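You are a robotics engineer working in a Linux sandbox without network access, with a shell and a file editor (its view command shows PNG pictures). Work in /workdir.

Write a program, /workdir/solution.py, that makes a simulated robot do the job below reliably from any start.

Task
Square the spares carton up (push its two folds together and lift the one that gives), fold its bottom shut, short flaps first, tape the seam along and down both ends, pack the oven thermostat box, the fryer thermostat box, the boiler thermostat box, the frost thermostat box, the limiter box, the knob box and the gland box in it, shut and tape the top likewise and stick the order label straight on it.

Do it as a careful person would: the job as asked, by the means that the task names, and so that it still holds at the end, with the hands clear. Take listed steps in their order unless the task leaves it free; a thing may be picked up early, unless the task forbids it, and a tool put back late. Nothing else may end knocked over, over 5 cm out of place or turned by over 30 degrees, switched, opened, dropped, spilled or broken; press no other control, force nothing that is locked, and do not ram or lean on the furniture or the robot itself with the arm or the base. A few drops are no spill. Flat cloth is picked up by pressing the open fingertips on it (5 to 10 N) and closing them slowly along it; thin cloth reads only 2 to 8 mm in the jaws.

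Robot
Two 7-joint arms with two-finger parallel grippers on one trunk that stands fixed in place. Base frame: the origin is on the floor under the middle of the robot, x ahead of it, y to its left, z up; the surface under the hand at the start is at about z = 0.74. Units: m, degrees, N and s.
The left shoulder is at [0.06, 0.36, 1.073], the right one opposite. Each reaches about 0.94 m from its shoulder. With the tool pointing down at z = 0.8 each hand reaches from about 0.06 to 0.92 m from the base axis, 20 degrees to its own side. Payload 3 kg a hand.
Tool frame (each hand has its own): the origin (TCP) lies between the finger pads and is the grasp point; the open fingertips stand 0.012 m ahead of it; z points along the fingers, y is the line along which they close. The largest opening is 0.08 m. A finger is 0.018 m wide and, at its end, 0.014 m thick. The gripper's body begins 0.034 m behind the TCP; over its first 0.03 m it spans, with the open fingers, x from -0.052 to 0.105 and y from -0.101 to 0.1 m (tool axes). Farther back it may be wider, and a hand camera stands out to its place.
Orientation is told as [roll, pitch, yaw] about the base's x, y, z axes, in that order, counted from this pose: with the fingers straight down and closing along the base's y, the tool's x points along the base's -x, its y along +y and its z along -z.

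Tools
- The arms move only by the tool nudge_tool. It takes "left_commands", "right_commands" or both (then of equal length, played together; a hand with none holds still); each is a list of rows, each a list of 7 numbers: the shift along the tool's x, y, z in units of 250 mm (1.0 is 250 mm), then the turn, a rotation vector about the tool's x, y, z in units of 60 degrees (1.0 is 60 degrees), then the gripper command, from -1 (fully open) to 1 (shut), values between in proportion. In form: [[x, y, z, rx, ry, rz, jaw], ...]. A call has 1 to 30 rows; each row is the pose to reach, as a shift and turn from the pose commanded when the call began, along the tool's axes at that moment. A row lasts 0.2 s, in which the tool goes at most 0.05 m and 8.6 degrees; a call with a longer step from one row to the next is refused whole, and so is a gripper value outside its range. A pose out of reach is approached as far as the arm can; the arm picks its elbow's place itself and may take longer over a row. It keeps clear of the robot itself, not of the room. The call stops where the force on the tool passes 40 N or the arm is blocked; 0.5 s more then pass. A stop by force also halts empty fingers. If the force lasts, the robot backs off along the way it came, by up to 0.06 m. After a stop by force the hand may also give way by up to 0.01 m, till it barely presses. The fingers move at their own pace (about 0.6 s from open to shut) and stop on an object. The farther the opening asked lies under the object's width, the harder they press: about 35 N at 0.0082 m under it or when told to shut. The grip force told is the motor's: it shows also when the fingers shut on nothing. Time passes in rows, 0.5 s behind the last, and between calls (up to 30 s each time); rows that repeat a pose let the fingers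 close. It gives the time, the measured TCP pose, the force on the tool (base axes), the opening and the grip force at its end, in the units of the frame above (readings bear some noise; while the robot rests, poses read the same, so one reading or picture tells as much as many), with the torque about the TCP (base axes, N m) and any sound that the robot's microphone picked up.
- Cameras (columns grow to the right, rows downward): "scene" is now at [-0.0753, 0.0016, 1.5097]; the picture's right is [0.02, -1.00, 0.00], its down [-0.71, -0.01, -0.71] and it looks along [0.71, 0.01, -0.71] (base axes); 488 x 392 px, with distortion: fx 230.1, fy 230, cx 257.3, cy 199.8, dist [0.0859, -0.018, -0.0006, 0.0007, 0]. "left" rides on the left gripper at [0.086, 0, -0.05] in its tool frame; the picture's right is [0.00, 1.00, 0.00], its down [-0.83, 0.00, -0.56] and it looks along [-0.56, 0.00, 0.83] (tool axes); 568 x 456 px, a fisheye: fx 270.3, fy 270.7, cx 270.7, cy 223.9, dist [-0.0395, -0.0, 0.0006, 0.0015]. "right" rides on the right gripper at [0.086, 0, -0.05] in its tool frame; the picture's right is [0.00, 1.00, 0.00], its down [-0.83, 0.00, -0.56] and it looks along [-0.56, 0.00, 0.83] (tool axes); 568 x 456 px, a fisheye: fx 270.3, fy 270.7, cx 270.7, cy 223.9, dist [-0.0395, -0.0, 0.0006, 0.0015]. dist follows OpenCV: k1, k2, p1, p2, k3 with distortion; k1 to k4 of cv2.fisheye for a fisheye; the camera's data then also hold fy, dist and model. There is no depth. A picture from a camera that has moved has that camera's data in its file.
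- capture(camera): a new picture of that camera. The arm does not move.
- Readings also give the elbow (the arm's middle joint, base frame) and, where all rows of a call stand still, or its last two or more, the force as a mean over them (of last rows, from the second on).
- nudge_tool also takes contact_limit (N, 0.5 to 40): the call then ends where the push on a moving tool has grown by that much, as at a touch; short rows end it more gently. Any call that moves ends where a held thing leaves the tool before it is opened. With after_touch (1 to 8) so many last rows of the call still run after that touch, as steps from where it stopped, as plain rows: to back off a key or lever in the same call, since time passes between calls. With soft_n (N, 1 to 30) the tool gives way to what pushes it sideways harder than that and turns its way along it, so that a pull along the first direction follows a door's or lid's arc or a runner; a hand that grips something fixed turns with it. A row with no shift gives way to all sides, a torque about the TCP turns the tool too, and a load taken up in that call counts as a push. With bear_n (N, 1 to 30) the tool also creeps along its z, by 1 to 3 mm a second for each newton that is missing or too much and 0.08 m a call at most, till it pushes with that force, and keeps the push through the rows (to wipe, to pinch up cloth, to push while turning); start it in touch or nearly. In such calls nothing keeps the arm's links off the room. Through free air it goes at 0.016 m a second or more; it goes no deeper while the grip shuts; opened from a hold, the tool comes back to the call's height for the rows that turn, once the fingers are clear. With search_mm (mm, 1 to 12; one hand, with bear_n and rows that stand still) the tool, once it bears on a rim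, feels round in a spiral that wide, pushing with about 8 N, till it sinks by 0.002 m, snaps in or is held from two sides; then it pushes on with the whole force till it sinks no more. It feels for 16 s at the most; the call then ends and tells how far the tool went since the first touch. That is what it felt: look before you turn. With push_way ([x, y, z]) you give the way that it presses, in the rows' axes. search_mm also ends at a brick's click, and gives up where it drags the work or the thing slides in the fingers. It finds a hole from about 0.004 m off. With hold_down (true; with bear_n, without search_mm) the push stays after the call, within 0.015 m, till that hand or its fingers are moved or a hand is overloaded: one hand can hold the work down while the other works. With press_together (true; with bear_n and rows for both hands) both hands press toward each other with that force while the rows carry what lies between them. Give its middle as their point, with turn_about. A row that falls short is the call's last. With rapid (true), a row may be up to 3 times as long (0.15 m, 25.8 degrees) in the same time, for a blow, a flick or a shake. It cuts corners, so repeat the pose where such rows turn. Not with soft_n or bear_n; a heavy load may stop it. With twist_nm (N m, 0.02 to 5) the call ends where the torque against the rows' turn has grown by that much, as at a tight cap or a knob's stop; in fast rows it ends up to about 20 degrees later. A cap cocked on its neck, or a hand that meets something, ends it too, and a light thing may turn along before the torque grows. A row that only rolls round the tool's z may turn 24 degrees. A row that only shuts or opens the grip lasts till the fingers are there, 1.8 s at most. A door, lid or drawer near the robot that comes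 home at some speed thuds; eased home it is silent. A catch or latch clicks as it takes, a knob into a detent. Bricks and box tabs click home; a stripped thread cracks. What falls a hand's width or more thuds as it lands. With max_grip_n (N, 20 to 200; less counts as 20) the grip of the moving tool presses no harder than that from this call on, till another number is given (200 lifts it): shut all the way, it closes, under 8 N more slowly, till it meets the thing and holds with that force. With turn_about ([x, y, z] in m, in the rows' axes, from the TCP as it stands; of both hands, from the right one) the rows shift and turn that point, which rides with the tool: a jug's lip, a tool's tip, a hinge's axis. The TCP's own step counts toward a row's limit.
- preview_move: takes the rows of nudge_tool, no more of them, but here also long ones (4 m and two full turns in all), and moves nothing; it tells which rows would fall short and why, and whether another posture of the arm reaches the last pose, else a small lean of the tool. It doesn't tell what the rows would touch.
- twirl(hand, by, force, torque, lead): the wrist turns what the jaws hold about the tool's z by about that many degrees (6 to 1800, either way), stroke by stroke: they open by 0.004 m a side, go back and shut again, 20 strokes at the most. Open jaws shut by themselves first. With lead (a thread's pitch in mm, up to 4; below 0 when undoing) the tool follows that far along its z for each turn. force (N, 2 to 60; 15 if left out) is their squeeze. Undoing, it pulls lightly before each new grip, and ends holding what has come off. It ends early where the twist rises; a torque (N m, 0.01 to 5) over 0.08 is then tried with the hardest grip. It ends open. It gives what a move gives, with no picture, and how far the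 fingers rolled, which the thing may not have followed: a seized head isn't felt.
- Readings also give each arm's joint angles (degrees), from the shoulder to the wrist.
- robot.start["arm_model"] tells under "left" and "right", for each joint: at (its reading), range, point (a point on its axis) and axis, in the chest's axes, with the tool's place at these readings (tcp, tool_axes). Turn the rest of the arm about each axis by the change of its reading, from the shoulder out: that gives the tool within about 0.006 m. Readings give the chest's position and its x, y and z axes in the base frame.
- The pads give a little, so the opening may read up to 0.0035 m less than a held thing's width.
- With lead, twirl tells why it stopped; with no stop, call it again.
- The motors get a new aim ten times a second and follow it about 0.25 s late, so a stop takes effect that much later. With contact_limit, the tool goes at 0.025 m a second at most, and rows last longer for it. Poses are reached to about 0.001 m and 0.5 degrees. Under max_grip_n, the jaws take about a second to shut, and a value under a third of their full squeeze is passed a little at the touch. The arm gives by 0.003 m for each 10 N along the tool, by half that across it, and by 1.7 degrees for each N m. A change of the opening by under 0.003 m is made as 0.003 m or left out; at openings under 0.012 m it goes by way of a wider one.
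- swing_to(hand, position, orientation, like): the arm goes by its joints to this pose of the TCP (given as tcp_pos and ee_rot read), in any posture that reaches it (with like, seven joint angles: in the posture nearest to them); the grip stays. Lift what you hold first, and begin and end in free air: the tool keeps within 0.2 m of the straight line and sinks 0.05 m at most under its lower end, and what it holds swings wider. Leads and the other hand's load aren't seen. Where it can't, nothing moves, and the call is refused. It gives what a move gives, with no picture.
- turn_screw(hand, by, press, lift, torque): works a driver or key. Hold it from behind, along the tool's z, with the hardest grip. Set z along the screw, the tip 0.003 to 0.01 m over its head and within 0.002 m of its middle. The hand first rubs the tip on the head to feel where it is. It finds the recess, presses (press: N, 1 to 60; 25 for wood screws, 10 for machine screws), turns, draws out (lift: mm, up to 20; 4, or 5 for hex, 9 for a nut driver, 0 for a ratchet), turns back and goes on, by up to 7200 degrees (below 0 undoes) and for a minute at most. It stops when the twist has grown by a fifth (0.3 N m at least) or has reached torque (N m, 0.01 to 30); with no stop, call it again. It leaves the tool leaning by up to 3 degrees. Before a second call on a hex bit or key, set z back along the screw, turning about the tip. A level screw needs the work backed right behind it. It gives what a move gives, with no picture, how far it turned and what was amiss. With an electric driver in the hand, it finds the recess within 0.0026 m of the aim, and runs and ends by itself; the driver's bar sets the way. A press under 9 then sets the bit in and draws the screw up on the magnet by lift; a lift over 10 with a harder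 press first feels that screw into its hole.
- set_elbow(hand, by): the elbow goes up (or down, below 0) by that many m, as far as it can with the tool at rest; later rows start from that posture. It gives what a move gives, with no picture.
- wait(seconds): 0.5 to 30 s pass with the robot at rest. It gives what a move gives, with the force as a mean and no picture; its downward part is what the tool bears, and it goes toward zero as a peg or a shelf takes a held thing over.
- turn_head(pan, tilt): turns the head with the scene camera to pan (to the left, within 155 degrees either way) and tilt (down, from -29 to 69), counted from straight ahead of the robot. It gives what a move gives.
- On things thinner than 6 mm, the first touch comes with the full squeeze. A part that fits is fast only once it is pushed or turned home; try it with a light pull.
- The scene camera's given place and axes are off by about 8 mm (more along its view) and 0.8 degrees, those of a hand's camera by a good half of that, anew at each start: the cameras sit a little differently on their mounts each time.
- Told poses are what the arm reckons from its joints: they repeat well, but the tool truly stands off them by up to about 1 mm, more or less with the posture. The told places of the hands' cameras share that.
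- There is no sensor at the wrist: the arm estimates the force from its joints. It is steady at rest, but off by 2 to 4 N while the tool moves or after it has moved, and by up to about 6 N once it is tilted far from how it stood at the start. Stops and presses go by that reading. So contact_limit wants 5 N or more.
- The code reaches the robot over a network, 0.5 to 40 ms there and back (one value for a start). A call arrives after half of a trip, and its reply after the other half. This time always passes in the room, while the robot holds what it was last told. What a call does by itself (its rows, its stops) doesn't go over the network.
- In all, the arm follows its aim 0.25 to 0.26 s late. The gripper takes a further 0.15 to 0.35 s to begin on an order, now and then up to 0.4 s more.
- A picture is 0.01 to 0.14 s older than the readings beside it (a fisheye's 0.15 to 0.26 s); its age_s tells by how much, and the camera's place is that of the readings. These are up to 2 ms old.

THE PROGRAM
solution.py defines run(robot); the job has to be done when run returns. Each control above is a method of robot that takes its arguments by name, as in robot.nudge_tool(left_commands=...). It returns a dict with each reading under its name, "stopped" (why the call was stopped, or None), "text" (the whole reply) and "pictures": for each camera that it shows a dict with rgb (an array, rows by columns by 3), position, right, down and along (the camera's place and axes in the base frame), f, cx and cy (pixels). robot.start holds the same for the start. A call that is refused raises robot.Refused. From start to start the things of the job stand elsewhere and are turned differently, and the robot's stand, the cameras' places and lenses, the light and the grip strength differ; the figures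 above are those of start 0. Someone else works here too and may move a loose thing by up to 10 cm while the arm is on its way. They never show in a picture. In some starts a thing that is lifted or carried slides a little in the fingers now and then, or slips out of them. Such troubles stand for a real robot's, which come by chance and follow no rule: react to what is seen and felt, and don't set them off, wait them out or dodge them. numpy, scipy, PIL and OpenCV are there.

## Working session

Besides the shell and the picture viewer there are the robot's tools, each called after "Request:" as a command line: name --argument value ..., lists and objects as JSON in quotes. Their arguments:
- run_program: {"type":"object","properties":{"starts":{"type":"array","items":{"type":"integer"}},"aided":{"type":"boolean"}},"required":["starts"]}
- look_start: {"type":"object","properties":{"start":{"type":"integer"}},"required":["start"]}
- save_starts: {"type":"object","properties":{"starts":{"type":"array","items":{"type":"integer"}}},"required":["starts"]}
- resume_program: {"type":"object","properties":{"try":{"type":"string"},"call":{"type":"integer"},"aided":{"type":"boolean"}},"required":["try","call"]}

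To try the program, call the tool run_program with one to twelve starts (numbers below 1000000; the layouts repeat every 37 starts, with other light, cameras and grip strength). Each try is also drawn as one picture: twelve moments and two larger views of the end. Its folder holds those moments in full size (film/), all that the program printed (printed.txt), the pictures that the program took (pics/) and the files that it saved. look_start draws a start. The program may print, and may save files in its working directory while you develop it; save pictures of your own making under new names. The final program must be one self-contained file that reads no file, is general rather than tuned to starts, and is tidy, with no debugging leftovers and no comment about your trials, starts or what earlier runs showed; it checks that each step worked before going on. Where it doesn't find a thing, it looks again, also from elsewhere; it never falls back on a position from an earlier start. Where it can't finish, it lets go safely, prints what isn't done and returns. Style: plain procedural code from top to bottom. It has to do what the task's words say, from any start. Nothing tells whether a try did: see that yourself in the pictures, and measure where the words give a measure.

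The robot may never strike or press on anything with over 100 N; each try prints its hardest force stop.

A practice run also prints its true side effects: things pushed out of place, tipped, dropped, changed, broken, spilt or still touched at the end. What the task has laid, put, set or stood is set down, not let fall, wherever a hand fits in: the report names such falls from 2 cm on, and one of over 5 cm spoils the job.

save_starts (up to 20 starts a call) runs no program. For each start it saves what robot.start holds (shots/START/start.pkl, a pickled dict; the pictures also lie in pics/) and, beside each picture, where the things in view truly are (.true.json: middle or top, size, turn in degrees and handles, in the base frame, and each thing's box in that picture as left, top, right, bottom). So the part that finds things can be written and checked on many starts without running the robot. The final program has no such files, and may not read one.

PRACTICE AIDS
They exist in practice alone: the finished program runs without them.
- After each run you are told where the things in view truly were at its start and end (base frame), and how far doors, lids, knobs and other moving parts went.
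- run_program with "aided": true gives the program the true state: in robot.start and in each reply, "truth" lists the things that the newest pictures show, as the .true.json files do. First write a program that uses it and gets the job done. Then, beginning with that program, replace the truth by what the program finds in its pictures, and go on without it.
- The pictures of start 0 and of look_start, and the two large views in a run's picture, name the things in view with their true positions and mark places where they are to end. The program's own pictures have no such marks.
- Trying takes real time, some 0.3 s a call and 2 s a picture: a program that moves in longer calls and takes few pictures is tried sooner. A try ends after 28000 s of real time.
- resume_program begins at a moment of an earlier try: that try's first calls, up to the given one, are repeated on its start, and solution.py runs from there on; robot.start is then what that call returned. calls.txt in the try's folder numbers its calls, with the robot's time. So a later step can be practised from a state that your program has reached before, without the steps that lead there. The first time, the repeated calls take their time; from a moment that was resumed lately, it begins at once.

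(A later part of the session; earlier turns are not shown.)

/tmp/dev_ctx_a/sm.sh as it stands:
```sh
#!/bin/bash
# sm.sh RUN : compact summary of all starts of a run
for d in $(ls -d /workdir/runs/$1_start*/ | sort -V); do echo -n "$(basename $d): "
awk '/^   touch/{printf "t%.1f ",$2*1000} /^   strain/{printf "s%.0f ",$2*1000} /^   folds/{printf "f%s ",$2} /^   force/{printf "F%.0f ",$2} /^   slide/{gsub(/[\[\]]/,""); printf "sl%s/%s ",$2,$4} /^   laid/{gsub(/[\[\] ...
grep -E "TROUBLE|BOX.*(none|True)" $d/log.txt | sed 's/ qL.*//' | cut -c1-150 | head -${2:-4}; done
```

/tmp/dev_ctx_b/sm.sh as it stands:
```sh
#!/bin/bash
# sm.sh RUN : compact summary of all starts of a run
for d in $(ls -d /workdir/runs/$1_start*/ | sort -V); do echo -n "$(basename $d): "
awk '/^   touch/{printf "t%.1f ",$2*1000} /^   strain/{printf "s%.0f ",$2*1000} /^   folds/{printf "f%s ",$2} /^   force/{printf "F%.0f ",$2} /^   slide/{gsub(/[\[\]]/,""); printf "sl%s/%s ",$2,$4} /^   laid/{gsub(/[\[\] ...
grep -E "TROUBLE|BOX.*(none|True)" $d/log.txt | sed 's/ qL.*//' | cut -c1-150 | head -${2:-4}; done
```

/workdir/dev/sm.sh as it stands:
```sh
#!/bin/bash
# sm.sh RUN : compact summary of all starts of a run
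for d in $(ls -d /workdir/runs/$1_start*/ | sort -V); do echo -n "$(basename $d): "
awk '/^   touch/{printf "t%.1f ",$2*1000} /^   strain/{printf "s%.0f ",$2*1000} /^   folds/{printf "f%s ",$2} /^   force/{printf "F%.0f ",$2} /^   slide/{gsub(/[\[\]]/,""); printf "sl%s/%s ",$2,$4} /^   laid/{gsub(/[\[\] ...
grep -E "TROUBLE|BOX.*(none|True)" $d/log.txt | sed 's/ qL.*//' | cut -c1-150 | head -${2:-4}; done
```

Request:
run_program --starts '[264,300,301,302,303,304,305,306,307,308,309,310]' --aided true

```text
start 264: the program ran to its end; ended at 929 s after 464 calls; force stops 0; side effects: none; picture: runs/115_start264/film.png
truly, at the start (base frame, m): spares carton middle [0.635, 0.07, 0.742], turned -90.0 degrees; oven thermostat box middle [0.53, 0.245, 0.76], turned -113.0 degrees; spares carton inside top [0.59, 0.07, 0.828], turned -90.0 degrees; fryer thermostat box middle [0.645, 0.265, 0.76], turned -93.0 degrees; boiler thermostat box middle [0.841, 0.105, 0.76], turned 126.0 degrees; frost thermostat box middle [0.593, 0.42, 0.76], turned 90.0 degrees; limiter box middle [0.909, 0.337, 0.758], turned 97.0 degrees; knob box middle [0.897, 0.27, 0.761], turned -177.0 degrees; gland box middle [0.822, 0.192, 0.755], turned 82.0 degrees; order label middle [0.675, -0.485, 0.815], turned -90.0 degrees; spares carton back bottom flap middle [0.541, -0.1, 0.752], turned to 0.0 degrees (shut 90.0, open 0.0); spares carton back wall middle [0.635, -0.1, 0.752], turned to 178.0 degrees (shut 90.0, open 0.0); spares carton back top flap middle [0.729, -0.1, 0.752], turned to 0.0 degrees (shut 90.0, open 0.0); red tape gun middle [0.654, -0.325, 0.769], turned 0.0 degrees; spares carton left bottom flap middle [0.545, 0.105, 0.749], turned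 to 0.0 degrees (shut 90.0, open 0.0); spares carton left wall middle [0.635, 0.105, 0.749], turned to 2.0 degrees (shut 90.0, open 0.0)
truly, at the end (base frame, m): spares carton middle [0.718, -0.011, 0.792], turned -89.0 degrees; boiler thermostat box middle [0.673, -0.028, 0.766], turned 90.0 degrees; frost thermostat box middle [0.59, -0.03, 0.766], turned -89.0 degrees; limiter box middle [0.666, 0.044, 0.805], turned 91.0 degrees; knob box middle [0.989, 0.233, 0.761], turned 178.0 degrees; gland box middle [0.822, 0.192, 0.755], turned 82.0 degrees; order label middle [0.675, -0.485, 0.815], turned -90.0 degrees; red tape gun middle [0.653, -0.315, 0.769], turned 0.0 degrees; spares carton right top flap middle [0.633, -0.136, 0.882], turned to -1.5 degrees (shut 90.0, open 0.0); label feeder middle [0.701, -0.485, 0.777], turned -90.0 degrees; spares carton right wall middle [0.633, -0.135, 0.792], turned to 89.9 degrees (shut 90.0, open 0.0); spares carton left top flap middle [0.629, 0.109, 0.882], turned to 0.0 degrees (shut 90.0, open 0.0); spares carton right bottom flap middle [0.633, -0.091, 0.746], turned to 89.8 degrees (shut 90.0, open 0.0); spares carton back top flap middle [0.538, -0.014, 0.886], turned to -8.7 degrees (shut 90.0, open 0.0); spares carton front top flap middle [0.725, -0.011, 0.886], turned to -9.1 degrees (shut 90.0, open 0.0); spares carton back wall middle [0.544, -0.014, 0.792], turned to 90.1 degrees (shut 90.0, open 0.0)
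truly, parts that move: spares carton back bottom flap turns from 90 (shut) to 0 (open) degrees: 0 at the start, 0 to 90.3 on the way, 90.1 at the end; spares carton back wall turns from 90 (shut) to 0 (open) degrees: 178 at the start, 45 to 178 on the way, 90.1 at the end; spares carton back top flap turns from 90 (shut) to 0 (open) degrees: 0 at the start, -24.3 to 0.5 on the way, -8.7 at the end; spares carton left bottom flap turns from 90 (shut) to 0 (open) degrees: 0 at the start, 0 to 98.9 on the way, 89.9 at the end; spares carton left wall turns from 90 (shut) to 0 (open) degrees: 2 at the start, 2 to 135 on the way, 89.9 at the end; spares carton front bottom flap turns from 90 (shut) to 0 (open) degrees: 0 at the start, 0 to 90.3 on the way, 90.1 at the end; spares carton left top flap turns from 90 (shut) to 0 (open) degrees: 0 at the start, 0 to 0 on the way, 0 at the end; spares carton front top flap turns from 90 (shut) to 0 (open) degrees: 0 at the start, -25.5 to 0.8 on the way, -9.1 at the end
The knob box: the knob box is not in the jaws
The knob box: the knob box is not where it was
The knob box: the knob box is not where it was
The knob box: the knob box is not where it was
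pack_boxes: the knob box cannot be reached
pack_boxes: the knob box cannot be reached
pack_boxes: the knob box cannot be reached
Not done: pack the boxes; fold the top shut; tape the top; stick the label on.

start 300: the program ran to its end; ended at 1069 s after 544 calls; force stops 0; side effects: none; picture: runs/115_start300/film.png
truly, at the start (base frame, m): spares carton middle [0.556, 0.152, 0.742], turned -86.0 degrees; oven thermostat box middle [0.8, 0.384, 0.76], turned 141.0 degrees; spares carton inside top [0.511, 0.149, 0.828], turned -86.0 degrees; fryer thermostat box middle [0.776, 0.13, 0.76], turned 116.0 degrees; boiler thermostat box middle [0.755, 0.531, 0.76], turned -60.0 degrees; frost thermostat box middle [0.582, 0.372, 0.76], turned 85.0 degrees; limiter box middle [0.548, 0.503, 0.758], turned 172.0 degrees; knob box middle [0.911, 0.407, 0.761], turned 136.0 degrees; gland box middle [0.702, 0.361, 0.755], turned -86.0 degrees; order label middle [0.75, -0.428, 0.815], turned -127.0 degrees; spares carton back bottom flap middle [0.474, -0.024, 0.752], turned to 0.0 degrees (shut 90.0, open 0.0); spares carton right bottom flap middle [0.48, -0.059, 0.745], turned to -0.0 degrees (shut 90.0, open 0.0); spares carton back wall middle [0.567, -0.017, 0.752], turned to 178.0 degrees (shut 90.0, open 0.0); spares carton front bottom flap middle [0.462, 0.146, 0.742], turned to 0.0 degrees (shut 90.0, open 0.0); spares carton left bottom flap middle [0.464, 0.181, 0.749], turned to 0.0 degrees (shut 90.0, open 0.0); spares carton back top flap middle [0.661, -0.011, 0.752], turned to 0.0 degrees (shut 90.0, open 0.0)
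truly, at the end (base frame, m): spares carton middle [0.636, 0.115, 0.792], turned 0.0 degrees; order label middle [0.635, -0.013, 0.845], turned -89.0 degrees
truly, parts that move: spares carton back bottom flap turns from 90 (shut) to 0 (open) degrees: 0 at the start, 0 to 90.3 on the way, 90 at the end; spares carton right bottom flap turns from 90 (shut) to 0 (open) degrees: -0 at the start, -0 to 98.4 on the way, 89.8 at the end; spares carton back wall turns from 90 (shut) to 0 (open) degrees: 178 at the start, 45 to 178 on the way, 90.1 at the end; spares carton front bottom flap turns from 90 (shut) to 0 (open) degrees: 0 at the start, 0 to 90.3 on the way, 90.1 at the end; spares carton left bottom flap turns from 90 (shut) to 0 (open) degrees: 0 at the start, 0 to 99.3 on the way, 89.9 at the end; spares carton back top flap turns from 90 (shut) to 0 (open) degrees: 0 at the start, -24.9 to 90.3 on the way, 90.2 at the end; spares carton left wall turns from 90 (shut) to 0 (open) degrees: 2 at the start, 2 to 135 on the way, 89.9 at the end; spares carton left top flap turns from 90 (shut) to 0 (open) degrees: 0 at the start, 0 to 99.7 on the way, 89.9 at the end
The fryer thermostat box: stopped in row 11 (left hand): the held thing left the tool; the commanded pose is now the measured one
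The knob box: stopped in row 10 (left hand): the held thing left the tool; the commanded pose is now the measured one
The fryer thermostat box: stopped in row 15 (left hand): the held thing left the tool; the commanded pose is now the measured one
The label lies 0.8 degrees off the seam.
The carton is packed, taped and labelled.

start 301: the program ran to its end; ended at 1115 s after 573 calls; force stops 0; side effects: none; picture: runs/115_start301/film.png
truly, at the start (base frame, m): oven thermostat box middle [0.53, 0.245, 0.76], turned -113.0 degrees; spares carton inside top [0.59, 0.07, 0.828], turned -90.0 degrees; fryer thermostat box middle [0.645, 0.265, 0.76], turned -93.0 degrees; boiler thermostat box middle [0.841, 0.105, 0.76], turned 126.0 degrees; frost thermostat box middle [0.593, 0.42, 0.76], turned 90.0 degrees; limiter box middle [0.909, 0.337, 0.758], turned 97.0 degrees; knob box middle [0.897, 0.27, 0.761], turned -177.0 degrees; gland box middle [0.822, 0.192, 0.755], turned 82.0 degrees; order label middle [0.675, -0.485, 0.815], turned -90.0 degrees; spares carton back bottom flap middle [0.541, -0.1, 0.752], turned to 0.0 degrees (shut 90.0, open 0.0); spares carton right bottom flap middle [0.545, -0.135, 0.745], turned to -0.0 degrees (shut 90.0, open 0.0); spares carton back wall middle [0.635, -0.1, 0.752], turned to 178.0 degrees (shut 90.0, open 0.0); red tape gun middle [0.654, -0.325, 0.769], turned 0.0 degrees; spares carton back top flap middle [0.729, -0.1, 0.752], turned to 0.0 degrees (shut 90.0, open 0.0); spares carton front bottom flap middle [0.541, 0.07, 0.742], turned to 0.0 degrees (shut 90.0, open 0.0); spares carton left bottom flap middle [0.545, 0.105, 0.749], turned to 0.0 degrees (shut 90.0, open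 0.0)
truly, at the end (base frame, m): spares carton middle [0.634, 0.076, 0.792], turned 1.0 degrees; order label middle [0.637, -0.053, 0.845], turned -89.0 degrees; label feeder middle [0.701, -0.485, 0.777], turned -90.0 degrees
truly, parts that move: spares carton back bottom flap turns from 90 (shut) to 0 (open) degrees: 0 at the start, 0 to 90.3 on the way, 90 at the end; spares carton right bottom flap turns from 90 (shut) to 0 (open) degrees: -0 at the start, -0 to 98.9 on the way, 89.7 at the end; spares carton back wall turns from 90 (shut) to 0 (open) degrees: 178 at the start, 45 to 178 on the way, 90.1 at the end; spares carton back top flap turns from 90 (shut) to 0 (open) degrees: 0 at the start, -24.1 to 90.3 on the way, 90.2 at the end; spares carton front bottom flap turns from 90 (shut) to 0 (open) degrees: 0 at the start, 0 to 90.3 on the way, 90.1 at the end; spares carton left bottom flap turns from 90 (shut) to 0 (open) degrees: 0 at the start, 0 to 99 on the way, 89.9 at the end; spares carton left wall turns from 90 (shut) to 0 (open) degrees: 2 at the start, 2 to 135 on the way, 89.9 at the end; spares carton left top flap turns from 90 (shut) to 0 (open) degrees: 0 at the start, -0.3 to 99.6 on the way, 89.9 at the end
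The oven thermostat box: stopped in row 10 (left hand): the held thing left the tool; the commanded pose is now the measured one
The label lies 0.6 degrees off the seam.
The carton is packed, taped and labelled.

start 302: the program ran to its end; ended at 1176 s after 605 calls; force stops 0; side effects: none; picture: runs/115_start302/film.png
truly, at the start (base frame, m): spares carton middle [0.683, -0.003, 0.742], turned -92.0 degrees; oven thermostat box middle [0.537, 0.28, 0.76], turned -145.0 degrees; spares carton inside top [0.638, -0.001, 0.828], turned -92.0 degrees; fryer thermostat box middle [0.883, 0.213, 0.76], turned 69.0 degrees; boiler thermostat box middle [0.739, 0.399, 0.76], turned 72.0 degrees; frost thermostat box middle [0.656, 0.215, 0.76], turned 89.0 degrees; limiter box middle [0.558, 0.438, 0.758], turned 122.0 degrees; knob box middle [0.767, 0.223, 0.761], turned -102.0 degrees; gland box middle [0.868, 0.377, 0.755], turned 125.0 degrees; order label middle [0.564, -0.545, 0.815], turned -73.0 degrees; spares carton back bottom flap middle [0.582, -0.169, 0.752], turned to 0.0 degrees (shut 90.0, open 0.0); spares carton back wall middle [0.676, -0.173, 0.752], turned to 178.0 degrees (shut 90.0, open 0.0); spares carton front bottom flap middle [0.589, 0.0, 0.742], turned to 0.0 degrees (shut 90.0, open 0.0); spares carton left bottom flap middle [0.594, 0.035, 0.749], turned to 0.0 degrees (shut 90.0, open 0.0); spares carton left wall middle [0.684, 0.032, 0.749], turned to 2.0 degrees (shut 90.0, open 0.0); spares carton back top flap middle [0.77, -0.177, 0.752], turned to 0.0 degrees (shut 90.0, open 0.0)
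truly, at the end (base frame, m): spares carton middle [0.636, 0.077, 0.792], turned 0.0 degrees; order label middle [0.636, -0.053, 0.845], turned -89.0 degrees; label feeder middle [0.589, -0.537, 0.777], turned -73.0 degrees
truly, parts that move: spares carton back bottom flap turns from 90 (shut) to 0 (open) degrees: 0 at the start, 0 to 90.3 on the way, 90 at the end; spares carton back wall turns from 90 (shut) to 0 (open) degrees: 178 at the start, 45 to 178 on the way, 90.1 at the end; spares carton front bottom flap turns from 90 (shut) to 0 (open) degrees: 0 at the start, 0 to 90.3 on the way, 90 at the end; spares carton left bottom flap turns from 90 (shut) to 0 (open) degrees: 0 at the start, 0 to 99.4 on the way, 89.8 at the end; spares carton left wall turns from 90 (shut) to 0 (open) degrees: 2 at the start, 2 to 135 on the way, 89.9 at the end; spares carton back top flap turns from 90 (shut) to 0 (open) degrees: 0 at the start, -24.8 to 90.3 on the way, 90.2 at the end; spares carton left top flap turns from 90 (shut) to 0 (open) degrees: 0 at the start, 0 to 99.3 on the way, 89.9 at the end; spares carton front top flap turns from 90 (shut) to 0 (open) degrees: 0 at the start, -25.3 to 90.3 on the way, 90.2 at the end
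The frost thermostat box: stopped in row 3 (left hand): the held thing left the tool; the commanded pose is now the measured one
The fryer thermostat box: stopped in row 11 (left hand): the held thing left the tool; the commanded pose is now the measured one
The frost thermostat box: stopped in row 4 (left hand): the held thing left the tool; the commanded pose is now the measured one
The oven thermostat box: stopped in row 6 (left hand): the held thing left the tool; the commanded pose is now the measured one
The frost thermostat box: stopped in row 8 (left hand): the held thing left the tool; the commanded pose is now the measured one
The limiter box: stopped in row 4 (left hand): the held thing left the tool; the commanded pose is now the measured one
The label lies 1.1 degrees off the seam.
The carton is packed, taped and labelled.

start 303: the program ran to its end; ended at 354 s after 205 calls; force stops 0; side effects: none; picture: runs/115_start303/film.png
truly, at the start (base frame, m): oven thermostat box middle [0.563, 0.313, 0.76], turned -123.0 degrees; spares carton inside top [0.603, 0.015, 0.828], turned -90.0 degrees; fryer thermostat box middle [0.726, 0.273, 0.76], turned -109.0 degrees; boiler thermostat box middle [0.815, 0.405, 0.76], turned 167.0 degrees; frost thermostat box middle [0.703, 0.408, 0.76], turned -89.0 degrees; limiter box middle [0.868, 0.119, 0.758], turned 18.0 degrees; knob box middle [0.854, 0.034, 0.761], turned -57.0 degrees; gland box middle [0.849, 0.233, 0.755], turned 37.0 degrees; order label middle [0.732, -0.523, 0.815], turned -83.0 degrees; spares carton back wall middle [0.647, -0.155, 0.752], turned to 178.0 degrees (shut 90.0, open 0.0); spares carton back bottom flap middle [0.554, -0.155, 0.752],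 turned to 0.0 degrees (shut 90.0, open 0.0); spares carton back top flap middle [0.741, -0.155, 0.752], turned to 0.0 degrees (shut 90.0, open 0.0); red tape gun middle [0.669, -0.361, 0.769], turned 0.0 degrees; spares carton front bottom flap middle [0.554, 0.015, 0.742], turned to 0.0 degrees (shut 90.0, open 0.0); spares carton front top flap middle [0.742, 0.014, 0.742], turned to 0.0 degrees (shut 90.0, open 0.0); spares carton left wall middle [0.648, 0.05, 0.749], turned to 2.0 degrees (shut 90.0, open 0.0)
truly, at the end (base frame, m): spares carton middle [0.66, -0.005, 0.876], turned 19.0 degrees; oven thermostat box middle [0.563, 0.313, 0.76], turned -123.0 degrees; spares carton inside top [0.632, 0.077, 0.921], turned 19.0 degrees; fryer thermostat box middle [0.726, 0.273, 0.76], turned -109.0 degrees; boiler thermostat box middle [0.815, 0.405, 0.76], turned 167.0 degrees; frost thermostat box middle [0.703, 0.408, 0.76], turned -89.0 degrees; limiter box middle [0.514, 0.22, 0.758], turned 150.0 degrees; knob box middle [0.575, 0.437, 0.761], turned -90.0 degrees; gland box middle [0.849, 0.233, 0.755], turned 37.0 degrees; order label middle [0.732, -0.523, 0.815], turned -83.0 degrees; spares carton back bottom flap middle [0.614, 0.133, 0.959], turned to 41.5 degrees (shut 90.0, open 0.0); spares carton back wall middle [0.605, 0.16, 0.876], turned to 90.1 degrees (shut 90.0, open 0.0); spares carton right bottom flap middle [0.707, 0.102, 0.926], turned to 86.6 degrees (shut 90.0, open 0.0); spares carton back top flap middle [0.605, 0.159, 0.783], turned to 0.5 degrees (shut 90.0, open 0.0); spares carton right wall middle [0.748, 0.116, 0.876], turned to 89.9 degrees (shut 90.0, open 0.0); spares carton left bottom flap middle [0.558, 0.052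, 0.926], turned to 86.5 degrees (shut 90.0, open 0.0)
truly, parts that move: spares carton back wall turns from 90 (shut) to 0 (open) degrees: 178 at the start, 45 to 178 on the way, 90.1 at the end; spares carton back bottom flap turns from 90 (shut) to 0 (open) degrees: 0 at the start, 0 to 90.3 on the way, 41.5 at the end; spares carton back top flap turns from 90 (shut) to 0 (open) degrees: 0 at the start, 0 to 0.5 on the way, 0.5 at the end; spares carton front bottom flap turns from 90 (shut) to 0 (open) degrees: 0 at the start, 0 to 90.3 on the way, 41.1 at the end; spares carton front top flap turns from 90 (shut) to 0 (open) degrees: 0 at the start, 0 to 1 on the way, 1 at the end; spares carton left wall turns from 90 (shut) to 0 (open) degrees: 2 at the start, 2 to 135 on the way, 89.9 at the end; spares carton left bottom flap turns from 90 (shut) to 0 (open) degrees: 0 at the start, 0 to 99.3 on the way, 86.5 at the end; spares carton left top flap turns from 90 (shut) to 0 (open) degrees: 0 at the start, 0 to 0 on the way, 0 at the end
tape_seam: stopped in row 15 (right hand): the held thing left the tool; the commanded pose is now the measured one
put_gun_back: the tape gun is not to be seen
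put_gun_back: the tape gun is not to be seen
put_gun_back: the tape gun is not to be seen
tape_seam: the tape gun is not to be seen

start 304: the program ran to its end; ended at 1008 s after 516 calls; force stops 0; side effects: none; picture: runs/115_start304/film.png
truly, at the start (base frame, m): oven thermostat box middle [0.732, 0.443, 0.76], turned -49.0 degrees; spares carton inside top [0.556, 0.106, 0.828], turned -87.0 degrees; fryer thermostat box middle [0.721, 0.31, 0.76], turned -111.0 degrees; boiler thermostat box middle [0.836, 0.411, 0.76], turned 101.0 degrees; frost thermostat box middle [0.588, 0.507, 0.76], turned -3.0 degrees; limiter box middle [0.582, 0.403, 0.758], turned 30.0 degrees; knob box middle [0.81, 0.171, 0.761], turned 77.0 degrees; gland box middle [0.829, 0.262, 0.755], turned -164.0 degrees; order label middle [0.693, -0.457, 0.815], turned -105.0 degrees; spares carton back bottom flap middle [0.514, -0.066, 0.752], turned to 0.0 degrees (shut 90.0, open 0.0); spares carton back wall middle [0.608, -0.062, 0.752], turned to 178.0 degrees (shut 90.0, open 0.0); spares carton front bottom flap middle [0.506, 0.103, 0.742], turned to 0.0 degrees (shut 90.0, open 0.0); spares carton left bottom flap middle [0.509, 0.139, 0.749], turned to 0.0 degrees (shut 90.0, open 0.0); spares carton back top flap middle [0.701, -0.058, 0.752], turned to 0.0 degrees (shut 90.0, open 0.0); spares carton left wall middle [0.599, 0.143, 0.749], turned to 2.0 degrees (shut 90.0, open 0.0); spares carton front top flap middle [0.694, 0.112, 0.742], turned to 0.0 degrees (shut 90.0, open 0.0)
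truly, at the end (base frame, m): spares carton middle [0.636, 0.126, 0.792], turned -1.0 degrees; order label middle [0.634, -0.003, 0.845], turned -90.0 degrees; label feeder middle [0.718, -0.463, 0.777], turned -105.0 degrees
truly, parts that move: spares carton back bottom flap turns from 90 (shut) to 0 (open) degrees: 0 at the start, 0 to 90.3 on the way, 90 at the end; spares carton back wall turns from 90 (shut) to 0 (open) degrees: 178 at the start, 45 to 178 on the way, 90.1 at the end; spares carton front bottom flap turns from 90 (shut) to 0 (open) degrees: 0 at the start, 0 to 90.3 on the way, 90.1 at the end; spares carton left bottom flap turns from 90 (shut) to 0 (open) degrees: 0 at the start, 0 to 99.4 on the way, 89.9 at the end; spares carton back top flap turns from 90 (shut) to 0 (open) degrees: 0 at the start, -24.9 to 90.3 on the way, 90.2 at the end; spares carton left wall turns from 90 (shut) to 0 (open) degrees: 2 at the start, 2 to 135 on the way, 89.9 at the end; spares carton front top flap turns from 90 (shut) to 0 (open) degrees: 0 at the start, -25.1 to 90.3 on the way, 90.2 at the end; spares carton left top flap turns from 90 (shut) to 0 (open) degrees: 0 at the start, 0 to 99.7 on the way, 89.9 at the end
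The label lies 0.9 degrees off the seam.
The carton is packed, taped and labelled.

start 305: the program ran to its end; ended at 1096 s after 547 calls; force stops 0; side effects: none; picture: runs/115_start305/film.png
truly, at the start (base frame, m): spares carton middle [0.685, 0.17, 0.742], turned -90.0 degrees; oven thermostat box middle [0.585, 0.365, 0.76], turned -88.0 degrees; spares carton inside top [0.64, 0.17, 0.828], turned -90.0 degrees; fryer thermostat box middle [0.874, 0.353, 0.76], turned 77.0 degrees; boiler thermostat box middle [0.817, 0.541, 0.76], turned -103.0 degrees; frost thermostat box middle [0.67, 0.356, 0.76], turned 0.0 degrees; limiter box middle [0.746, 0.362, 0.758], turned -169.0 degrees; knob box middle [0.66, 0.555, 0.761], turned -121.0 degrees; gland box middle [0.878, 0.272, 0.755], turned 179.0 degrees; order label middle [0.725, -0.385, 0.815], turned -90.0 degrees; spares carton back bottom flap middle [0.591, 0.0, 0.752], turned to 0.0 degrees (shut 90.0, open 0.0); spares carton back wall middle [0.685, 0.0, 0.752], turned to 178.0 degrees (shut 90.0, open 0.0); spares carton front bottom flap middle [0.591, 0.17, 0.742], turned to 0.0 degrees (shut 90.0, open 0.0); spares carton back top flap middle [0.779, 0.0, 0.752], turned to 0.0 degrees (shut 90.0, open 0.0); spares carton left bottom flap middle [0.595, 0.205, 0.749], turned to 0.0 degrees (shut 90.0, open 0.0); spares carton left wall middle [0.685, 0.205, 0.749], turned to 2.0 degrees (shut 90.0, open 0.0)
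truly, at the end (base frame, m): spares carton middle [0.637, 0.158, 0.792], turned 0.0 degrees; order label middle [0.636, 0.026, 0.845], turned -89.0 degrees
truly, parts that move: spares carton back bottom flap turns from 90 (shut) to 0 (open) degrees: 0 at the start, 0 to 90.3 on the way, 90 at the end; spares carton back wall turns from 90 (shut) to 0 (open) degrees: 178 at the start, 45 to 178 on the way, 90.1 at the end; spares carton front bottom flap turns from 90 (shut) to 0 (open) degrees: 0 at the start, 0 to 90.3 on the way, 90.1 at the end; spares carton back top flap turns from 90 (shut) to 0 (open) degrees: 0 at the start, -24.3 to 90.3 on the way, 90.2 at the end; spares carton left bottom flap turns from 90 (shut) to 0 (open) degrees: 0 at the start, 0 to 99.4 on the way, 89.8 at the end; spares carton left wall turns from 90 (shut) to 0 (open) degrees: 2 at the start, 2 to 135 on the way, 89.9 at the end; spares carton left top flap turns from 90 (shut) to 0 (open) degrees: 0 at the start, 0 to 99.6 on the way, 89.9 at the end; spares carton front top flap turns from 90 (shut) to 0 (open) degrees: 0 at the start, -25.1 to 90.3 on the way, 90.2 at the end
The label lies 1.5 degrees off the seam.
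The carton is packed, taped and labelled.

start 306: the program ran to its end; ended at 1091 s after 553 calls; force stops 0; side effects: none; picture: runs/115_start306/film.png
truly, at the start (base frame, m): spares carton middle [0.577, 0.075, 0.742], turned -93.0 degrees; oven thermostat box middle [0.515, 0.277, 0.76], turned 94.0 degrees; spares carton inside top [0.532, 0.078, 0.828], turned -93.0 degrees; fryer thermostat box middle [0.81, 0.037, 0.76], turned -81.0 degrees; boiler thermostat box middle [0.743, 0.274, 0.76], turned -7.0 degrees; frost thermostat box middle [0.616, 0.265, 0.76], turned 22.0 degrees; limiter box middle [0.638, 0.407, 0.758], turned 86.0 degrees; knob box middle [0.775, 0.486, 0.761], turned -175.0 degrees; gland box middle [0.826, 0.166, 0.755], turned 132.0 degrees; order label middle [0.553, -0.536, 0.815], turned -57.0 degrees; spares carton left bottom flap middle [0.489, 0.115, 0.749], turned to 0.0 degrees (shut 90.0, open 0.0); spares carton back bottom flap middle [0.474, -0.089, 0.752], turned to 0.0 degrees (shut 90.0, open 0.0); spares carton left wall middle [0.579, 0.11, 0.749], turned to 2.0 degrees (shut 90.0, open 0.0); spares carton front bottom flap middle [0.483, 0.08, 0.742], turned to 0.0 degrees (shut 90.0, open 0.0); spares carton back wall middle [0.568, -0.094, 0.752], turned to 178.0 degrees (shut 90.0, open 0.0); spares carton left top flap middle [0.669, 0.105, 0.749], turned to 0.0 degrees (shut 90.0, open 0.0)
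truly, at the end (base frame, m): spares carton middle [0.635, 0.077, 0.792], turned 0.0 degrees; order label middle [0.636, -0.052, 0.845], turned -88.0 degrees; label feeder middle [0.575, -0.522, 0.777], turned -57.0 degrees
truly, parts that move: spares carton left bottom flap turns from 90 (shut) to 0 (open) degrees: 0 at the start, 0 to 99.3 on the way, 89.9 at the end; spares carton back bottom flap turns from 90 (shut) to 0 (open) degrees: 0 at the start, 0 to 90.3 on the way, 90 at the end; spares carton left wall turns from 90 (shut) to 0 (open) degrees: 2 at the start, 2 to 135 on the way, 89.9 at the end; spares carton front bottom flap turns from 90 (shut) to 0 (open) degrees: 0 at the start, 0 to 90.3 on the way, 90.1 at the end; spares carton back wall turns from 90 (shut) to 0 (open) degrees: 178 at the start, 45 to 178 on the way, 90.1 at the end; spares carton left top flap turns from 90 (shut) to 0 (open) degrees: 0 at the start, 0 to 99.1 on the way, 89.9 at the end; spares carton front top flap turns from 90 (shut) to 0 (open) degrees: 0 at the start, -23.7 to 90.3 on the way, 90.2 at the end; spares carton back top flap turns from 90 (shut) to 0 (open) degrees: 0 at the start, -24.1 to 90.3 on the way, 90.2 at the end
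The limiter box: the limiter box is not in the jaws
tape_seam: stopped in row 10 (right hand): the held thing left the tool; the commanded pose is now the measured one
The label lies 1.5 degrees off the seam.
The carton is packed, taped and labelled.

start 307: the program ran to its end; ended at 1080 s after 558 calls; force stops 0; side effects: none; picture: runs/115_start307/film.png
truly, at the start (base frame, m): spares carton middle [0.635, 0.02, 0.742], turned -90.0 degrees; oven thermostat box middle [0.813, 0.22, 0.76], turned 66.0 degrees; spares carton inside top [0.59, 0.02, 0.828], turned -90.0 degrees; fryer thermostat box middle [0.678, 0.191, 0.76], turned -104.0 degrees; boiler thermostat box middle [0.723, 0.321, 0.76], turned 100.0 degrees; frost thermostat box middle [0.725, 0.404, 0.76], turned -83.0 degrees; limiter box middle [0.904, 0.247, 0.758], turned -15.0 degrees; knob box middle [0.565, 0.397, 0.761], turned -170.0 degrees; gland box middle [0.831, 0.076, 0.755], turned -51.0 degrees; order label middle [0.675, -0.535, 0.815], turned -90.0 degrees; spares carton back wall middle [0.635, -0.15, 0.752], turned to 178.0 degrees (shut 90.0, open 0.0); spares carton back bottom flap middle [0.541, -0.15, 0.752], turned to 0.0 degrees (shut 90.0, open 0.0); spares carton back top flap middle [0.729, -0.15, 0.752], turned to 0.0 degrees (shut 90.0, open 0.0); red tape gun middle [0.654, -0.375, 0.769], turned 0.0 degrees; spares carton front bottom flap middle [0.541, 0.02, 0.742], turned to 0.0 degrees (shut 90.0, open 0.0); spares carton left wall middle [0.635, 0.055, 0.749], turned to 2.0 degrees (shut 90.0, open 0.0)
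truly, at the end (base frame, m): spares carton middle [0.632, 0.072, 0.792], turned 2.0 degrees; order label middle [0.636, -0.056, 0.845], turned -89.0 degrees; label feeder middle [0.701, -0.535, 0.777], turned -90.0 degrees; red tape gun middle [0.654, -0.363, 0.769], turned -1.0 degrees
truly, parts that move: spares carton back wall turns from 90 (shut) to 0 (open) degrees: 178 at the start, 45 to 178 on the way, 90.2 at the end; spares carton back bottom flap turns from 90 (shut) to 0 (open) degrees: 0 at the start, 0 to 90.3 on the way, 90 at the end; spares carton back top flap turns from 90 (shut) to 0 (open) degrees: 0 at the start, -24.3 to 90.3 on the way, 90.2 at the end; spares carton front bottom flap turns from 90 (shut) to 0 (open) degrees: 0 at the start, 0 to 90.3 on the way, 90.1 at the end; spares carton left wall turns from 90 (shut) to 0 (open) degrees: 2 at the start, 2 to 135 on the way, 89.8 at the end; spares carton left bottom flap turns from 90 (shut) to 0 (open) degrees: 0 at the start, 0 to 99.2 on the way, 89.8 at the end; spares carton left top flap turns from 90 (shut) to 0 (open) degrees: 0 at the start, 0 to 99.4 on the way, 89.9 at the end; spares carton front top flap turns from 90 (shut) to 0 (open) degrees: 0 at the start, -24 to 90.3 on the way, 90.2 at the end
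The frost thermostat box: stopped in row 4 (left hand): the force on the tool changed by as much as was asked; the commanded pose now lies on the row's line, as far along as the tool got
The label lies 0.1 degrees off the seam.
The carton is packed, taped and labelled.

start 308: the program ran to its end; ended at 684 s after 344 calls; force stops 0; side effects: none; picture: runs/115_start308/film.png
truly, at the start (base frame, m): spares carton middle [0.621, 0.054, 0.742], turned -69.0 degrees; oven thermostat box middle [0.634, 0.293, 0.76], turned 34.0 degrees; spares carton inside top [0.58, 0.038, 0.828], turned -69.0 degrees; fryer thermostat box middle [0.892, 0.162, 0.76], turned 52.0 degrees; boiler thermostat box middle [0.891, -0.073, 0.76], turned -14.0 degrees; frost thermostat box middle [0.615, 0.446, 0.76], turned -20.0 degrees; limiter box middle [0.751, 0.456, 0.758], turned 78.0 degrees; knob box middle [0.762, 0.235, 0.761], turned -66.0 degrees; gland box middle [0.93, 0.363, 0.755], turned -66.0 degrees; order label middle [0.684, -0.495, 0.815], turned -119.0 degrees; spares carton back bottom flap middle [0.595, -0.139, 0.752], turned to 0.0 degrees (shut 90.0, open 0.0); spares carton front bottom flap middle [0.534, 0.02, 0.742], turned to 0.0 degrees (shut 90.0, open 0.0); spares carton back wall middle [0.682, -0.105, 0.752], turned to 178.0 degrees (shut 90.0, open 0.0); spares carton left bottom flap middle [0.525, 0.054, 0.749], turned to 0.0 degrees (shut 90.0, open 0.0); spares carton left wall middle [0.609, 0.086, 0.749], turned to 2.0 degrees (shut 90.0, open 0.0); spares carton back top flap middle [0.77, -0.072, 0.752], turned to 0.0 degrees (shut 90.0, open 0.0)
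truly, at the end (base frame, m): spares carton middle [0.721, -0.011, 0.792], turned -89.0 degrees; oven thermostat box middle [0.675, 0.052, 0.767], turned 95.0 degrees; fryer thermostat box middle [0.588, 0.05, 0.767], turned 90.0 degrees; boiler thermostat box middle [0.952, -0.021, 0.76], turned -16.0 degrees; frost thermostat box middle [0.615, 0.445, 0.76], turned -20.0 degrees; limiter box middle [0.751, 0.456, 0.758], turned 78.0 degrees; knob box middle [0.762, 0.235, 0.761], turned -66.0 degrees; gland box middle [0.685, 0.532, 0.755], turned 0.0 degrees; order label middle [0.684, -0.495, 0.815], turned -119.0 degrees; spares carton right top flap middle [0.635, -0.134, 0.882], turned to -0.0 degrees (shut 90.0, open 0.0); label feeder middle [0.707, -0.508, 0.777], turned -119.0 degrees; red tape gun middle [0.783, -0.332, 0.769], turned -6.0 degrees; spares carton right wall middle [0.635, -0.134, 0.792], turned to 89.9 degrees (shut 90.0, open 0.0); spares carton left top flap middle [0.633, 0.11, 0.882], turned to 0.0 degrees (shut 90.0, open 0.0); spares carton right bottom flap middle [0.635, -0.091, 0.746], turned to 89.8 degrees (shut 90.0, open 0.0); spares carton back top flap middle [0.541, -0.013, 0.886], turned to -8.4 degrees (shut 90.0, open 0.0)
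truly, parts that move: spares carton back bottom flap turns from 90 (shut) to 0 (open) degrees: 0 at the start, 0 to 90.3 on the way, 90.2 at the end; spares carton front bottom flap turns from 90 (shut) to 0 (open) degrees: 0 at the start, 0 to 90.3 on the way, 90.1 at the end; spares carton back wall turns from 90 (shut) to 0 (open) degrees: 178 at the start, 45 to 178 on the way, 90.1 at the end; spares carton left bottom flap turns from 90 (shut) to 0 (open) degrees: 0 at the start, 0 to 99.5 on the way, 89.9 at the end; spares carton left wall turns from 90 (shut) to 0 (open) degrees: 2 at the start, 2 to 135 on the way, 89.9 at the end; spares carton back top flap turns from 90 (shut) to 0 (open) degrees: 0 at the start, -24 to 0.3 on the way, -8.4 at the end; spares carton left top flap turns from 90 (shut) to 0 (open) degrees: 0 at the start, 0 to 0 on the way, 0 at the end; spares carton front top flap turns from 90 (shut) to 0 (open) degrees: 0 at the start, -24.9 to 0.8 on the way, -8.6 at the end
The fryer thermostat box: stopped in row 6 (left hand): the held thing left the tool; the commanded pose is now the measured one
pack_boxes: the boiler thermostat box cannot be reached
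pack_boxes: the boiler thermostat box cannot be reached
pack_boxes: the boiler thermostat box cannot be reached
Not done: pack the boxes; fold the top shut; tape the top; stick the label on.

start 309: the program ran to its end; ended at 1097 s after 569 calls; force stops 0; side effects: none; picture: runs/115_start309/film.png
truly, at the start (base frame, m): spares carton middle [0.62, 0.01, 0.742], turned -55.0 degrees; oven thermostat box middle [0.526, 0.451, 0.76], turned 19.0 degrees; spares carton inside top [0.584, -0.015, 0.828], turned -55.0 degrees; fryer thermostat box middle [0.893, 0.214, 0.76], turned 37.0 degrees; boiler thermostat box middle [0.518, 0.224, 0.76], turned 70.0 degrees; frost thermostat box middle [0.622, 0.343, 0.76], turned 137.0 degrees; limiter box middle [0.723, 0.247, 0.758], turned -6.0 degrees; knob box middle [0.728, 0.369, 0.761], turned 6.0 degrees; gland box middle [0.759, 0.48, 0.755], turned 145.0 degrees; order label middle [0.786, -0.531, 0.815], turned -97.0 degrees; spares carton back bottom flap middle [0.64, -0.183, 0.752], turned to 0.0 degrees (shut 90.0, open 0.0); spares carton back wall middle [0.717, -0.129, 0.752], turned to 178.0 degrees (shut 90.0, open 0.0); spares carton back top flap middle [0.794, -0.076, 0.752], turned to 0.0 degrees (shut 90.0, open 0.0); spares carton front bottom flap middle [0.543, -0.043, 0.742], turned to 0.0 degrees (shut 90.0, open 0.0); red tape gun middle [0.67, -0.384, 0.769], turned 2.0 degrees; spares carton left bottom flap middle [0.527, -0.012, 0.749], turned to 0.0 degrees (shut 90.0, open 0.0)
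truly, at the end (base frame, m): spares carton middle [0.635, 0.077, 0.792], turned 0.0 degrees; order label middle [0.636, -0.053, 0.845], turned -89.0 degrees; red tape gun middle [0.668, -0.383, 0.769], turned 2.0 degrees
truly, parts that move: spares carton back bottom flap turns from 90 (shut) to 0 (open) degrees: 0 at the start, 0 to 90.3 on the way, 90 at the end; spares carton back wall turns from 90 (shut) to 0 (open) degrees: 178 at the start, 45 to 178 on the way, 90.2 at the end; spares carton back top flap turns from 90 (shut) to 0 (open) degrees: 0 at the start, -24.2 to 90.3 on the way, 90.2 at the end; spares carton front bottom flap turns from 90 (shut) to 0 (open) degrees: 0 at the start, 0 to 90.3 on the way, 90.1 at the end; spares carton left bottom flap turns from 90 (shut) to 0 (open) degrees: 0 at the start, 0 to 99.2 on the way, 89.8 at the end; spares carton left wall turns from 90 (shut) to 0 (open) degrees: 2 at the start, 2 to 135 on the way, 89.8 at the end; spares carton left top flap turns from 90 (shut) to 0 (open) degrees: 0 at the start, 0 to 99.3 on the way, 89.9 at the end; spares carton front top flap turns from 90 (shut) to 0 (open) degrees: 0 at the start, -24.7 to 90.3 on the way, 90.2 at the end
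The boiler thermostat box: the boiler thermostat box is not in the jaws
take_gun: stopped in row 6 (right hand): the held thing left the tool; the commanded pose is now the measured one
The label lies 1.2 degrees off the seam.
The carton is packed, taped and labelled.

start 310: the program ran to its end; ended at 1019 s after 520 calls; force stops 0; side effects: none; picture: runs/115_start310/film.png
truly, at the start (base frame, m): spares carton middle [0.685, 0.07, 0.742], turned -90.0 degrees; oven thermostat box middle [0.564, 0.254, 0.76], turned 146.0 degrees; spares carton inside top [0.64, 0.07, 0.828], turned -90.0 degrees; fryer thermostat box middle [0.869, 0.447, 0.76], turned 91.0 degrees; boiler thermostat box middle [0.886, 0.128, 0.76], turned 83.0 degrees; frost thermostat box middle [0.685, 0.262, 0.76], turned -78.0 degrees; limiter box middle [0.577, 0.44, 0.758], turned -25.0 degrees; knob box middle [0.729, 0.347, 0.761], turned 171.0 degrees; gland box middle [0.846, 0.286, 0.755], turned 10.0 degrees; order label middle [0.725, -0.485, 0.815], turned -90.0 degrees; spares carton back bottom flap middle [0.591, -0.1, 0.752], turned to 0.0 degrees (shut 90.0, open 0.0); spares carton right bottom flap middle [0.595, -0.135, 0.745], turned to -0.0 degrees (shut 90.0, open 0.0); spares carton front bottom flap middle [0.591, 0.07, 0.742], turned to 0.0 degrees (shut 90.0, open 0.0); spares carton left bottom flap middle [0.595, 0.105, 0.749], turned to 0.0 degrees (shut 90.0, open 0.0); spares carton back wall middle [0.685, -0.1, 0.752], turned to 178.0 degrees (shut 90.0, open 0.0); spares carton left wall middle [0.685, 0.105, 0.749], turned to 2.0 degrees (shut 90.0, open 0.0)
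truly, at the end (base frame, m): spares carton middle [0.636, 0.078, 0.792], turned 0.0 degrees; order label middle [0.635, -0.053, 0.845], turned -89.0 degrees
truly, parts that move: spares carton back bottom flap turns from 90 (shut) to 0 (open) degrees: 0 at the start, 0 to 90.3 on the way, 90 at the end; spares carton right bottom flap turns from 90 (shut) to 0 (open) degrees: -0 at the start, -0 to 99.5 on the way, 89.7 at the end; spares carton front bottom flap turns from 90 (shut) to 0 (open) degrees: 0 at the start, 0 to 90.3 on the way, 90.1 at the end; spares carton left bottom flap turns from 90 (shut) to 0 (open) degrees: 0 at the start, 0 to 99.4 on the way, 89.9 at the end; spares carton back wall turns from 90 (shut) to 0 (open) degrees: 178 at the start, 45 to 178 on the way, 90.1 at the end; spares carton left wall turns from 90 (shut) to 0 (open) degrees: 2 at the start, 2 to 135 on the way, 89.9 at the end; spares carton left top flap turns from 90 (shut) to 0 (open) degrees: 0 at the start, 0 to 99.6 on the way, 89.9 at the end; spares carton front top flap turns from 90 (shut) to 0 (open) degrees: 0 at the start, -24.9 to 90.3 on the way, 90.2 at the end
The label lies 0.8 degrees off the seam.
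The carton is packed, taped and labelled.
```

```bash
cd /workdir/dev; ./sm.sh 115 8; cat lg.sh; grep -nE "STAGE|move|gripped|BOX|placed|TROUBLE|box" /workdir/runs/115_start264/log.txt | cut -c1-170 | head -70
```

```text
115_start264: c0.99 f0.51 t7.4 s8 aside0.01 F43 sl-1/0.83 
   TROUBLE call 421 t 847 ['pack_boxes:1704']
   TROUBLE call 443 t 891 ['pack_boxes:1704']
   TROUBLE call 459 t 921 ['pack_boxes:1704']
115_start300: c0.99 f0.58 t6.8 s7 F34 sl2/0.81 F35 sl1/0.77 laid-1,2,-0.1  [-1 -41 845] 1.0 0 troubles 0 t 1069 calls 544
115_start301: c1.0 f0.67 t7.2 s8 aside0.01 F32 sl3/0.81 F33 sl4/0.79 laid2,0,0.3  [1 -42 845] 0.0 0 troubles 0 t 1115 calls 573
115_start302: c0.91 f0.54 t7.0 s9 F33 sl2/0.67 F33 sl1/0.62 laid-1,-2,-0.4  [-0 -43 845] 1.0 0 troubles 0 t 1176 calls 605
115_start303: c0.99 f0.63 t6.9 s8 F26 
   TROUBLE call 147 t 288 ['tape_seam:1680', 'tape:1451', 'go:165']
   TROUBLE call 164 t 308 ['put_gun_back:1424', 'find_gun:1342']
   TROUBLE call 181 t 328 ['put_gun_back:1424', 'find_gun:1342']
   TROUBLE call 199 t 350 ['put_gun_back:1424', 'find_gun:1342']
   TROUBLE call 204 t 354 ['tape_seam:1676']
115_start304: c0.96 f0.61 t6.0 s7 F31 sl3/0.71 F31 sl3/0.77 laid-1,1,0.1  [0 -42 845] 1.0 0 troubles 0 t 1008 calls 516
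115_start305: c0.99 f0.61 t6.6 s8 aside0.01 F44 sl2/0.77 F44 sl-0/0.81 laid-3,-3,0.5  [-1 -45 845] 1.0 0 troubles 0 t 1096 calls 547
115_start306: c1.0 f0.56 t7.8 s9 F29 sl2/0.7 F29 F29 sl0/0.7 laid-0,1,0.4  [1 -42 845] 2.0 0 troubles 1 t 1091 calls 553
   TROUBLE call 414 t 797 ['tape_seam:1680', 'tape:1451', 'go:165']
115_start307: c0.99 f0.64 t7.5 s8 aside0.01 F34 sl0/0.77 F34 sl1/0.73 laid-0,0,-0.9  [-1 -41 845] -1.0 0 troubles 0 t 1080 calls 558
115_start308: c0.98 f0.55 t6.5 s7 aside0.02 F40 sl-0/0.69 
   TROUBLE call 315 t 639 ['pack_boxes:1704']
   TROUBLE call 328 t 662 ['pack_boxes:1704']
   TROUBLE call 339 t 679 ['pack_boxes:1704']
115_start309: c0.99 f0.57 t7.0 s8 F39 sl2/0.62 F39 F39 sl1/0.71 laid-2,-1,-0.1  [1 -43 845] 1.0 0 troubles 1 t 1097 calls 569
   TROUBLE call 434 t 824 ['take_gun:1400', 'go:165']
115_start310: c1.0 f0.66 t7.2 s8 aside0.01 F42 sl1/0.82 F42 sl1/0.8 laid-3,-1,0.0  [-1 -44 845] 1.0 0 troubles 0 t 1020 calls 520
#!/bin/bash
d=$(ls -d /workdir/runs/*/ | sort | tail -1); [ -n "$1" ] && d=$(ls -d /workdir/runs/$1*/ | head -1)
sed 's/ tilt 90//; s/; the commanded pose is now the measured one//; s/ (the readings are from after the stop)//' $d/log.txt | cut -c1-170
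10:   move boiler thermostat (('left', -90, 28, 0, 0.018, 0), '[720 430 0]', 0)
11:   gripped boiler thermostat 0.051 74.2
12:   move knob (('left', 0, 15, 0, 0.004, 0.011), '[640 530 0]', -90)
13:   gripped knob 0.0 104.2
14:The knob box: the knob box is not in the jaws
15:   BOX knob 0.55 [895 174] err [-94 -59] 2 False 0 14
16:   BOX knob 0.57 [908 181] err [-81 -52] 2 False 0 15
17:   BOX knob 0.75 [931 -210] err [-58 -443] -15 False 0 16
18:   move limiter (('left', -90, 28, 0, 0.018, 0), '[640 530 0]', 0)
19:   gripped limiter 0.0451 137.5
20:   move knob (('right', 90, -45, 0, 0.018, 0), '[520 350 0]', -180)
21:   BOX knob 0.34 [925 -194] err [-64 -427] 2 False 0 18
22:The knob box: the knob box is not where it was
24:   BOX knob 0.57 [900 -179] err [-89 -412] -39 False 0 19
25:   BOX knob 0.57 [900 -179] err [-89 -412] -39 False 0 20
26:   BOX knob 0.80 [931 -210] err [-58 -443] -16 False 0 21
27:   move knob (('right', 90, -45, 0, 0.018, 0), '[520 350 0]', -180)
28:   BOX knob 0.33 [925 -195] err [-64 -428] 2 False 0 22
29:The knob box: the knob box is not where it was
30:   BOX knob 0.55 [894 175] err [-95 -58] 3 False 0 23
31:   BOX knob 0.57 [908 -175] err [-81 -408] 44 False 0 24
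32:   BOX knob 0.70 [931 -210] err [-58 -443] -17 False 0 25
33:   move knob (('right', 90, -56, 0, 0.018, 0), '[520 350 0]', 90)
34:   BOX knob 0.83 [805 -242] err [-184 -475] 31 False 0 26
35:   move knob None
63:   gun gripped [-42 17 1] 0.0 0 0.0219
111:== 5 pack the boxes call 304 t 629
113:   BOX knob 0.59 [460 36] err [-529 -197] 2 False 0 67
114:   BOX knob 0.59 [460 36] err [-529 -197] 2 False 0 68
115:   BOX knob 0.59 [460 36] err [-529 -197] 2 False 0 69
116:   BOX knob 0.59 [460 36] err [-529 -197] 2 False 0 70
117:   gripped oven thermostat 0.0505 673.2
120:   gripped fryer thermostat 0.0505 698.5
124:   gripped boiler thermostat 0.0505 731.0
129:   gripped frost thermostat 0.0505 764.2
133:   gripped limiter 0.0448 794.8
136:   move knob ('left', 0, 0, 0, 0.018, 0)
137:   BOX knob 0.35 [448 36] err [-541 -197] 2 False 0 87
138:The knob box: the knob box is not where it was
139:   BOX knob 0.55 [894 174] err [-95 -59] 3 False 0 88
140:   BOX knob 0.57 [909 -179] err [-80 -412] 43 False 0 89
141:   BOX knob 0.57 [909 -179] err [-80 -412] 43 False 0 90
142:   BOX knob 0.57 [909 -179] err [-80 -412] 43 False 0 91
143:pack_boxes: the knob box cannot be reached
144:   TROUBLE call 421 t 847 ['pack_boxes:1704'] qL[ -6  3  -8 105  0  72 -114] qR[-24 26  7 109 67 91 43]
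146:   BOX knob 0.55 [896 176] err [-93 -57] 2 False 0 95
147:   BOX knob 0.57 [909 -176] err [-80 -409] 45 False 0 96
148:   BOX knob 0.61 [945 -216] err [-44 -449] -18 False 0 97
149:   BOX knob 0.61 [945 -216] err [-44 -449] -18 False 0 98
150:pack_boxes: the knob box cannot be reached
151:   TROUBLE call 443 t 891 ['pack_boxes:1704'] qL[ -1  3 -13 105  1  72 -114] qR[-24 26  7 109 67 92 43]
153:   BOX knob 0.65 [915 -197] err [-74 -430] -42 False 0 102
154:   BOX knob 0.65 [915 -197] err [-74 -430] -42 False 0 103
155:pack_boxes: the knob box cannot be reached
156:   TROUBLE call 459 t 921 ['pack_boxes:1704'] qL[ 5 19  0 82  0 78 -54] qR[-24 26  7 109 67 91 43]
157:Not done: pack the boxes; fold the top shut; tape the top; stick the label on.
```

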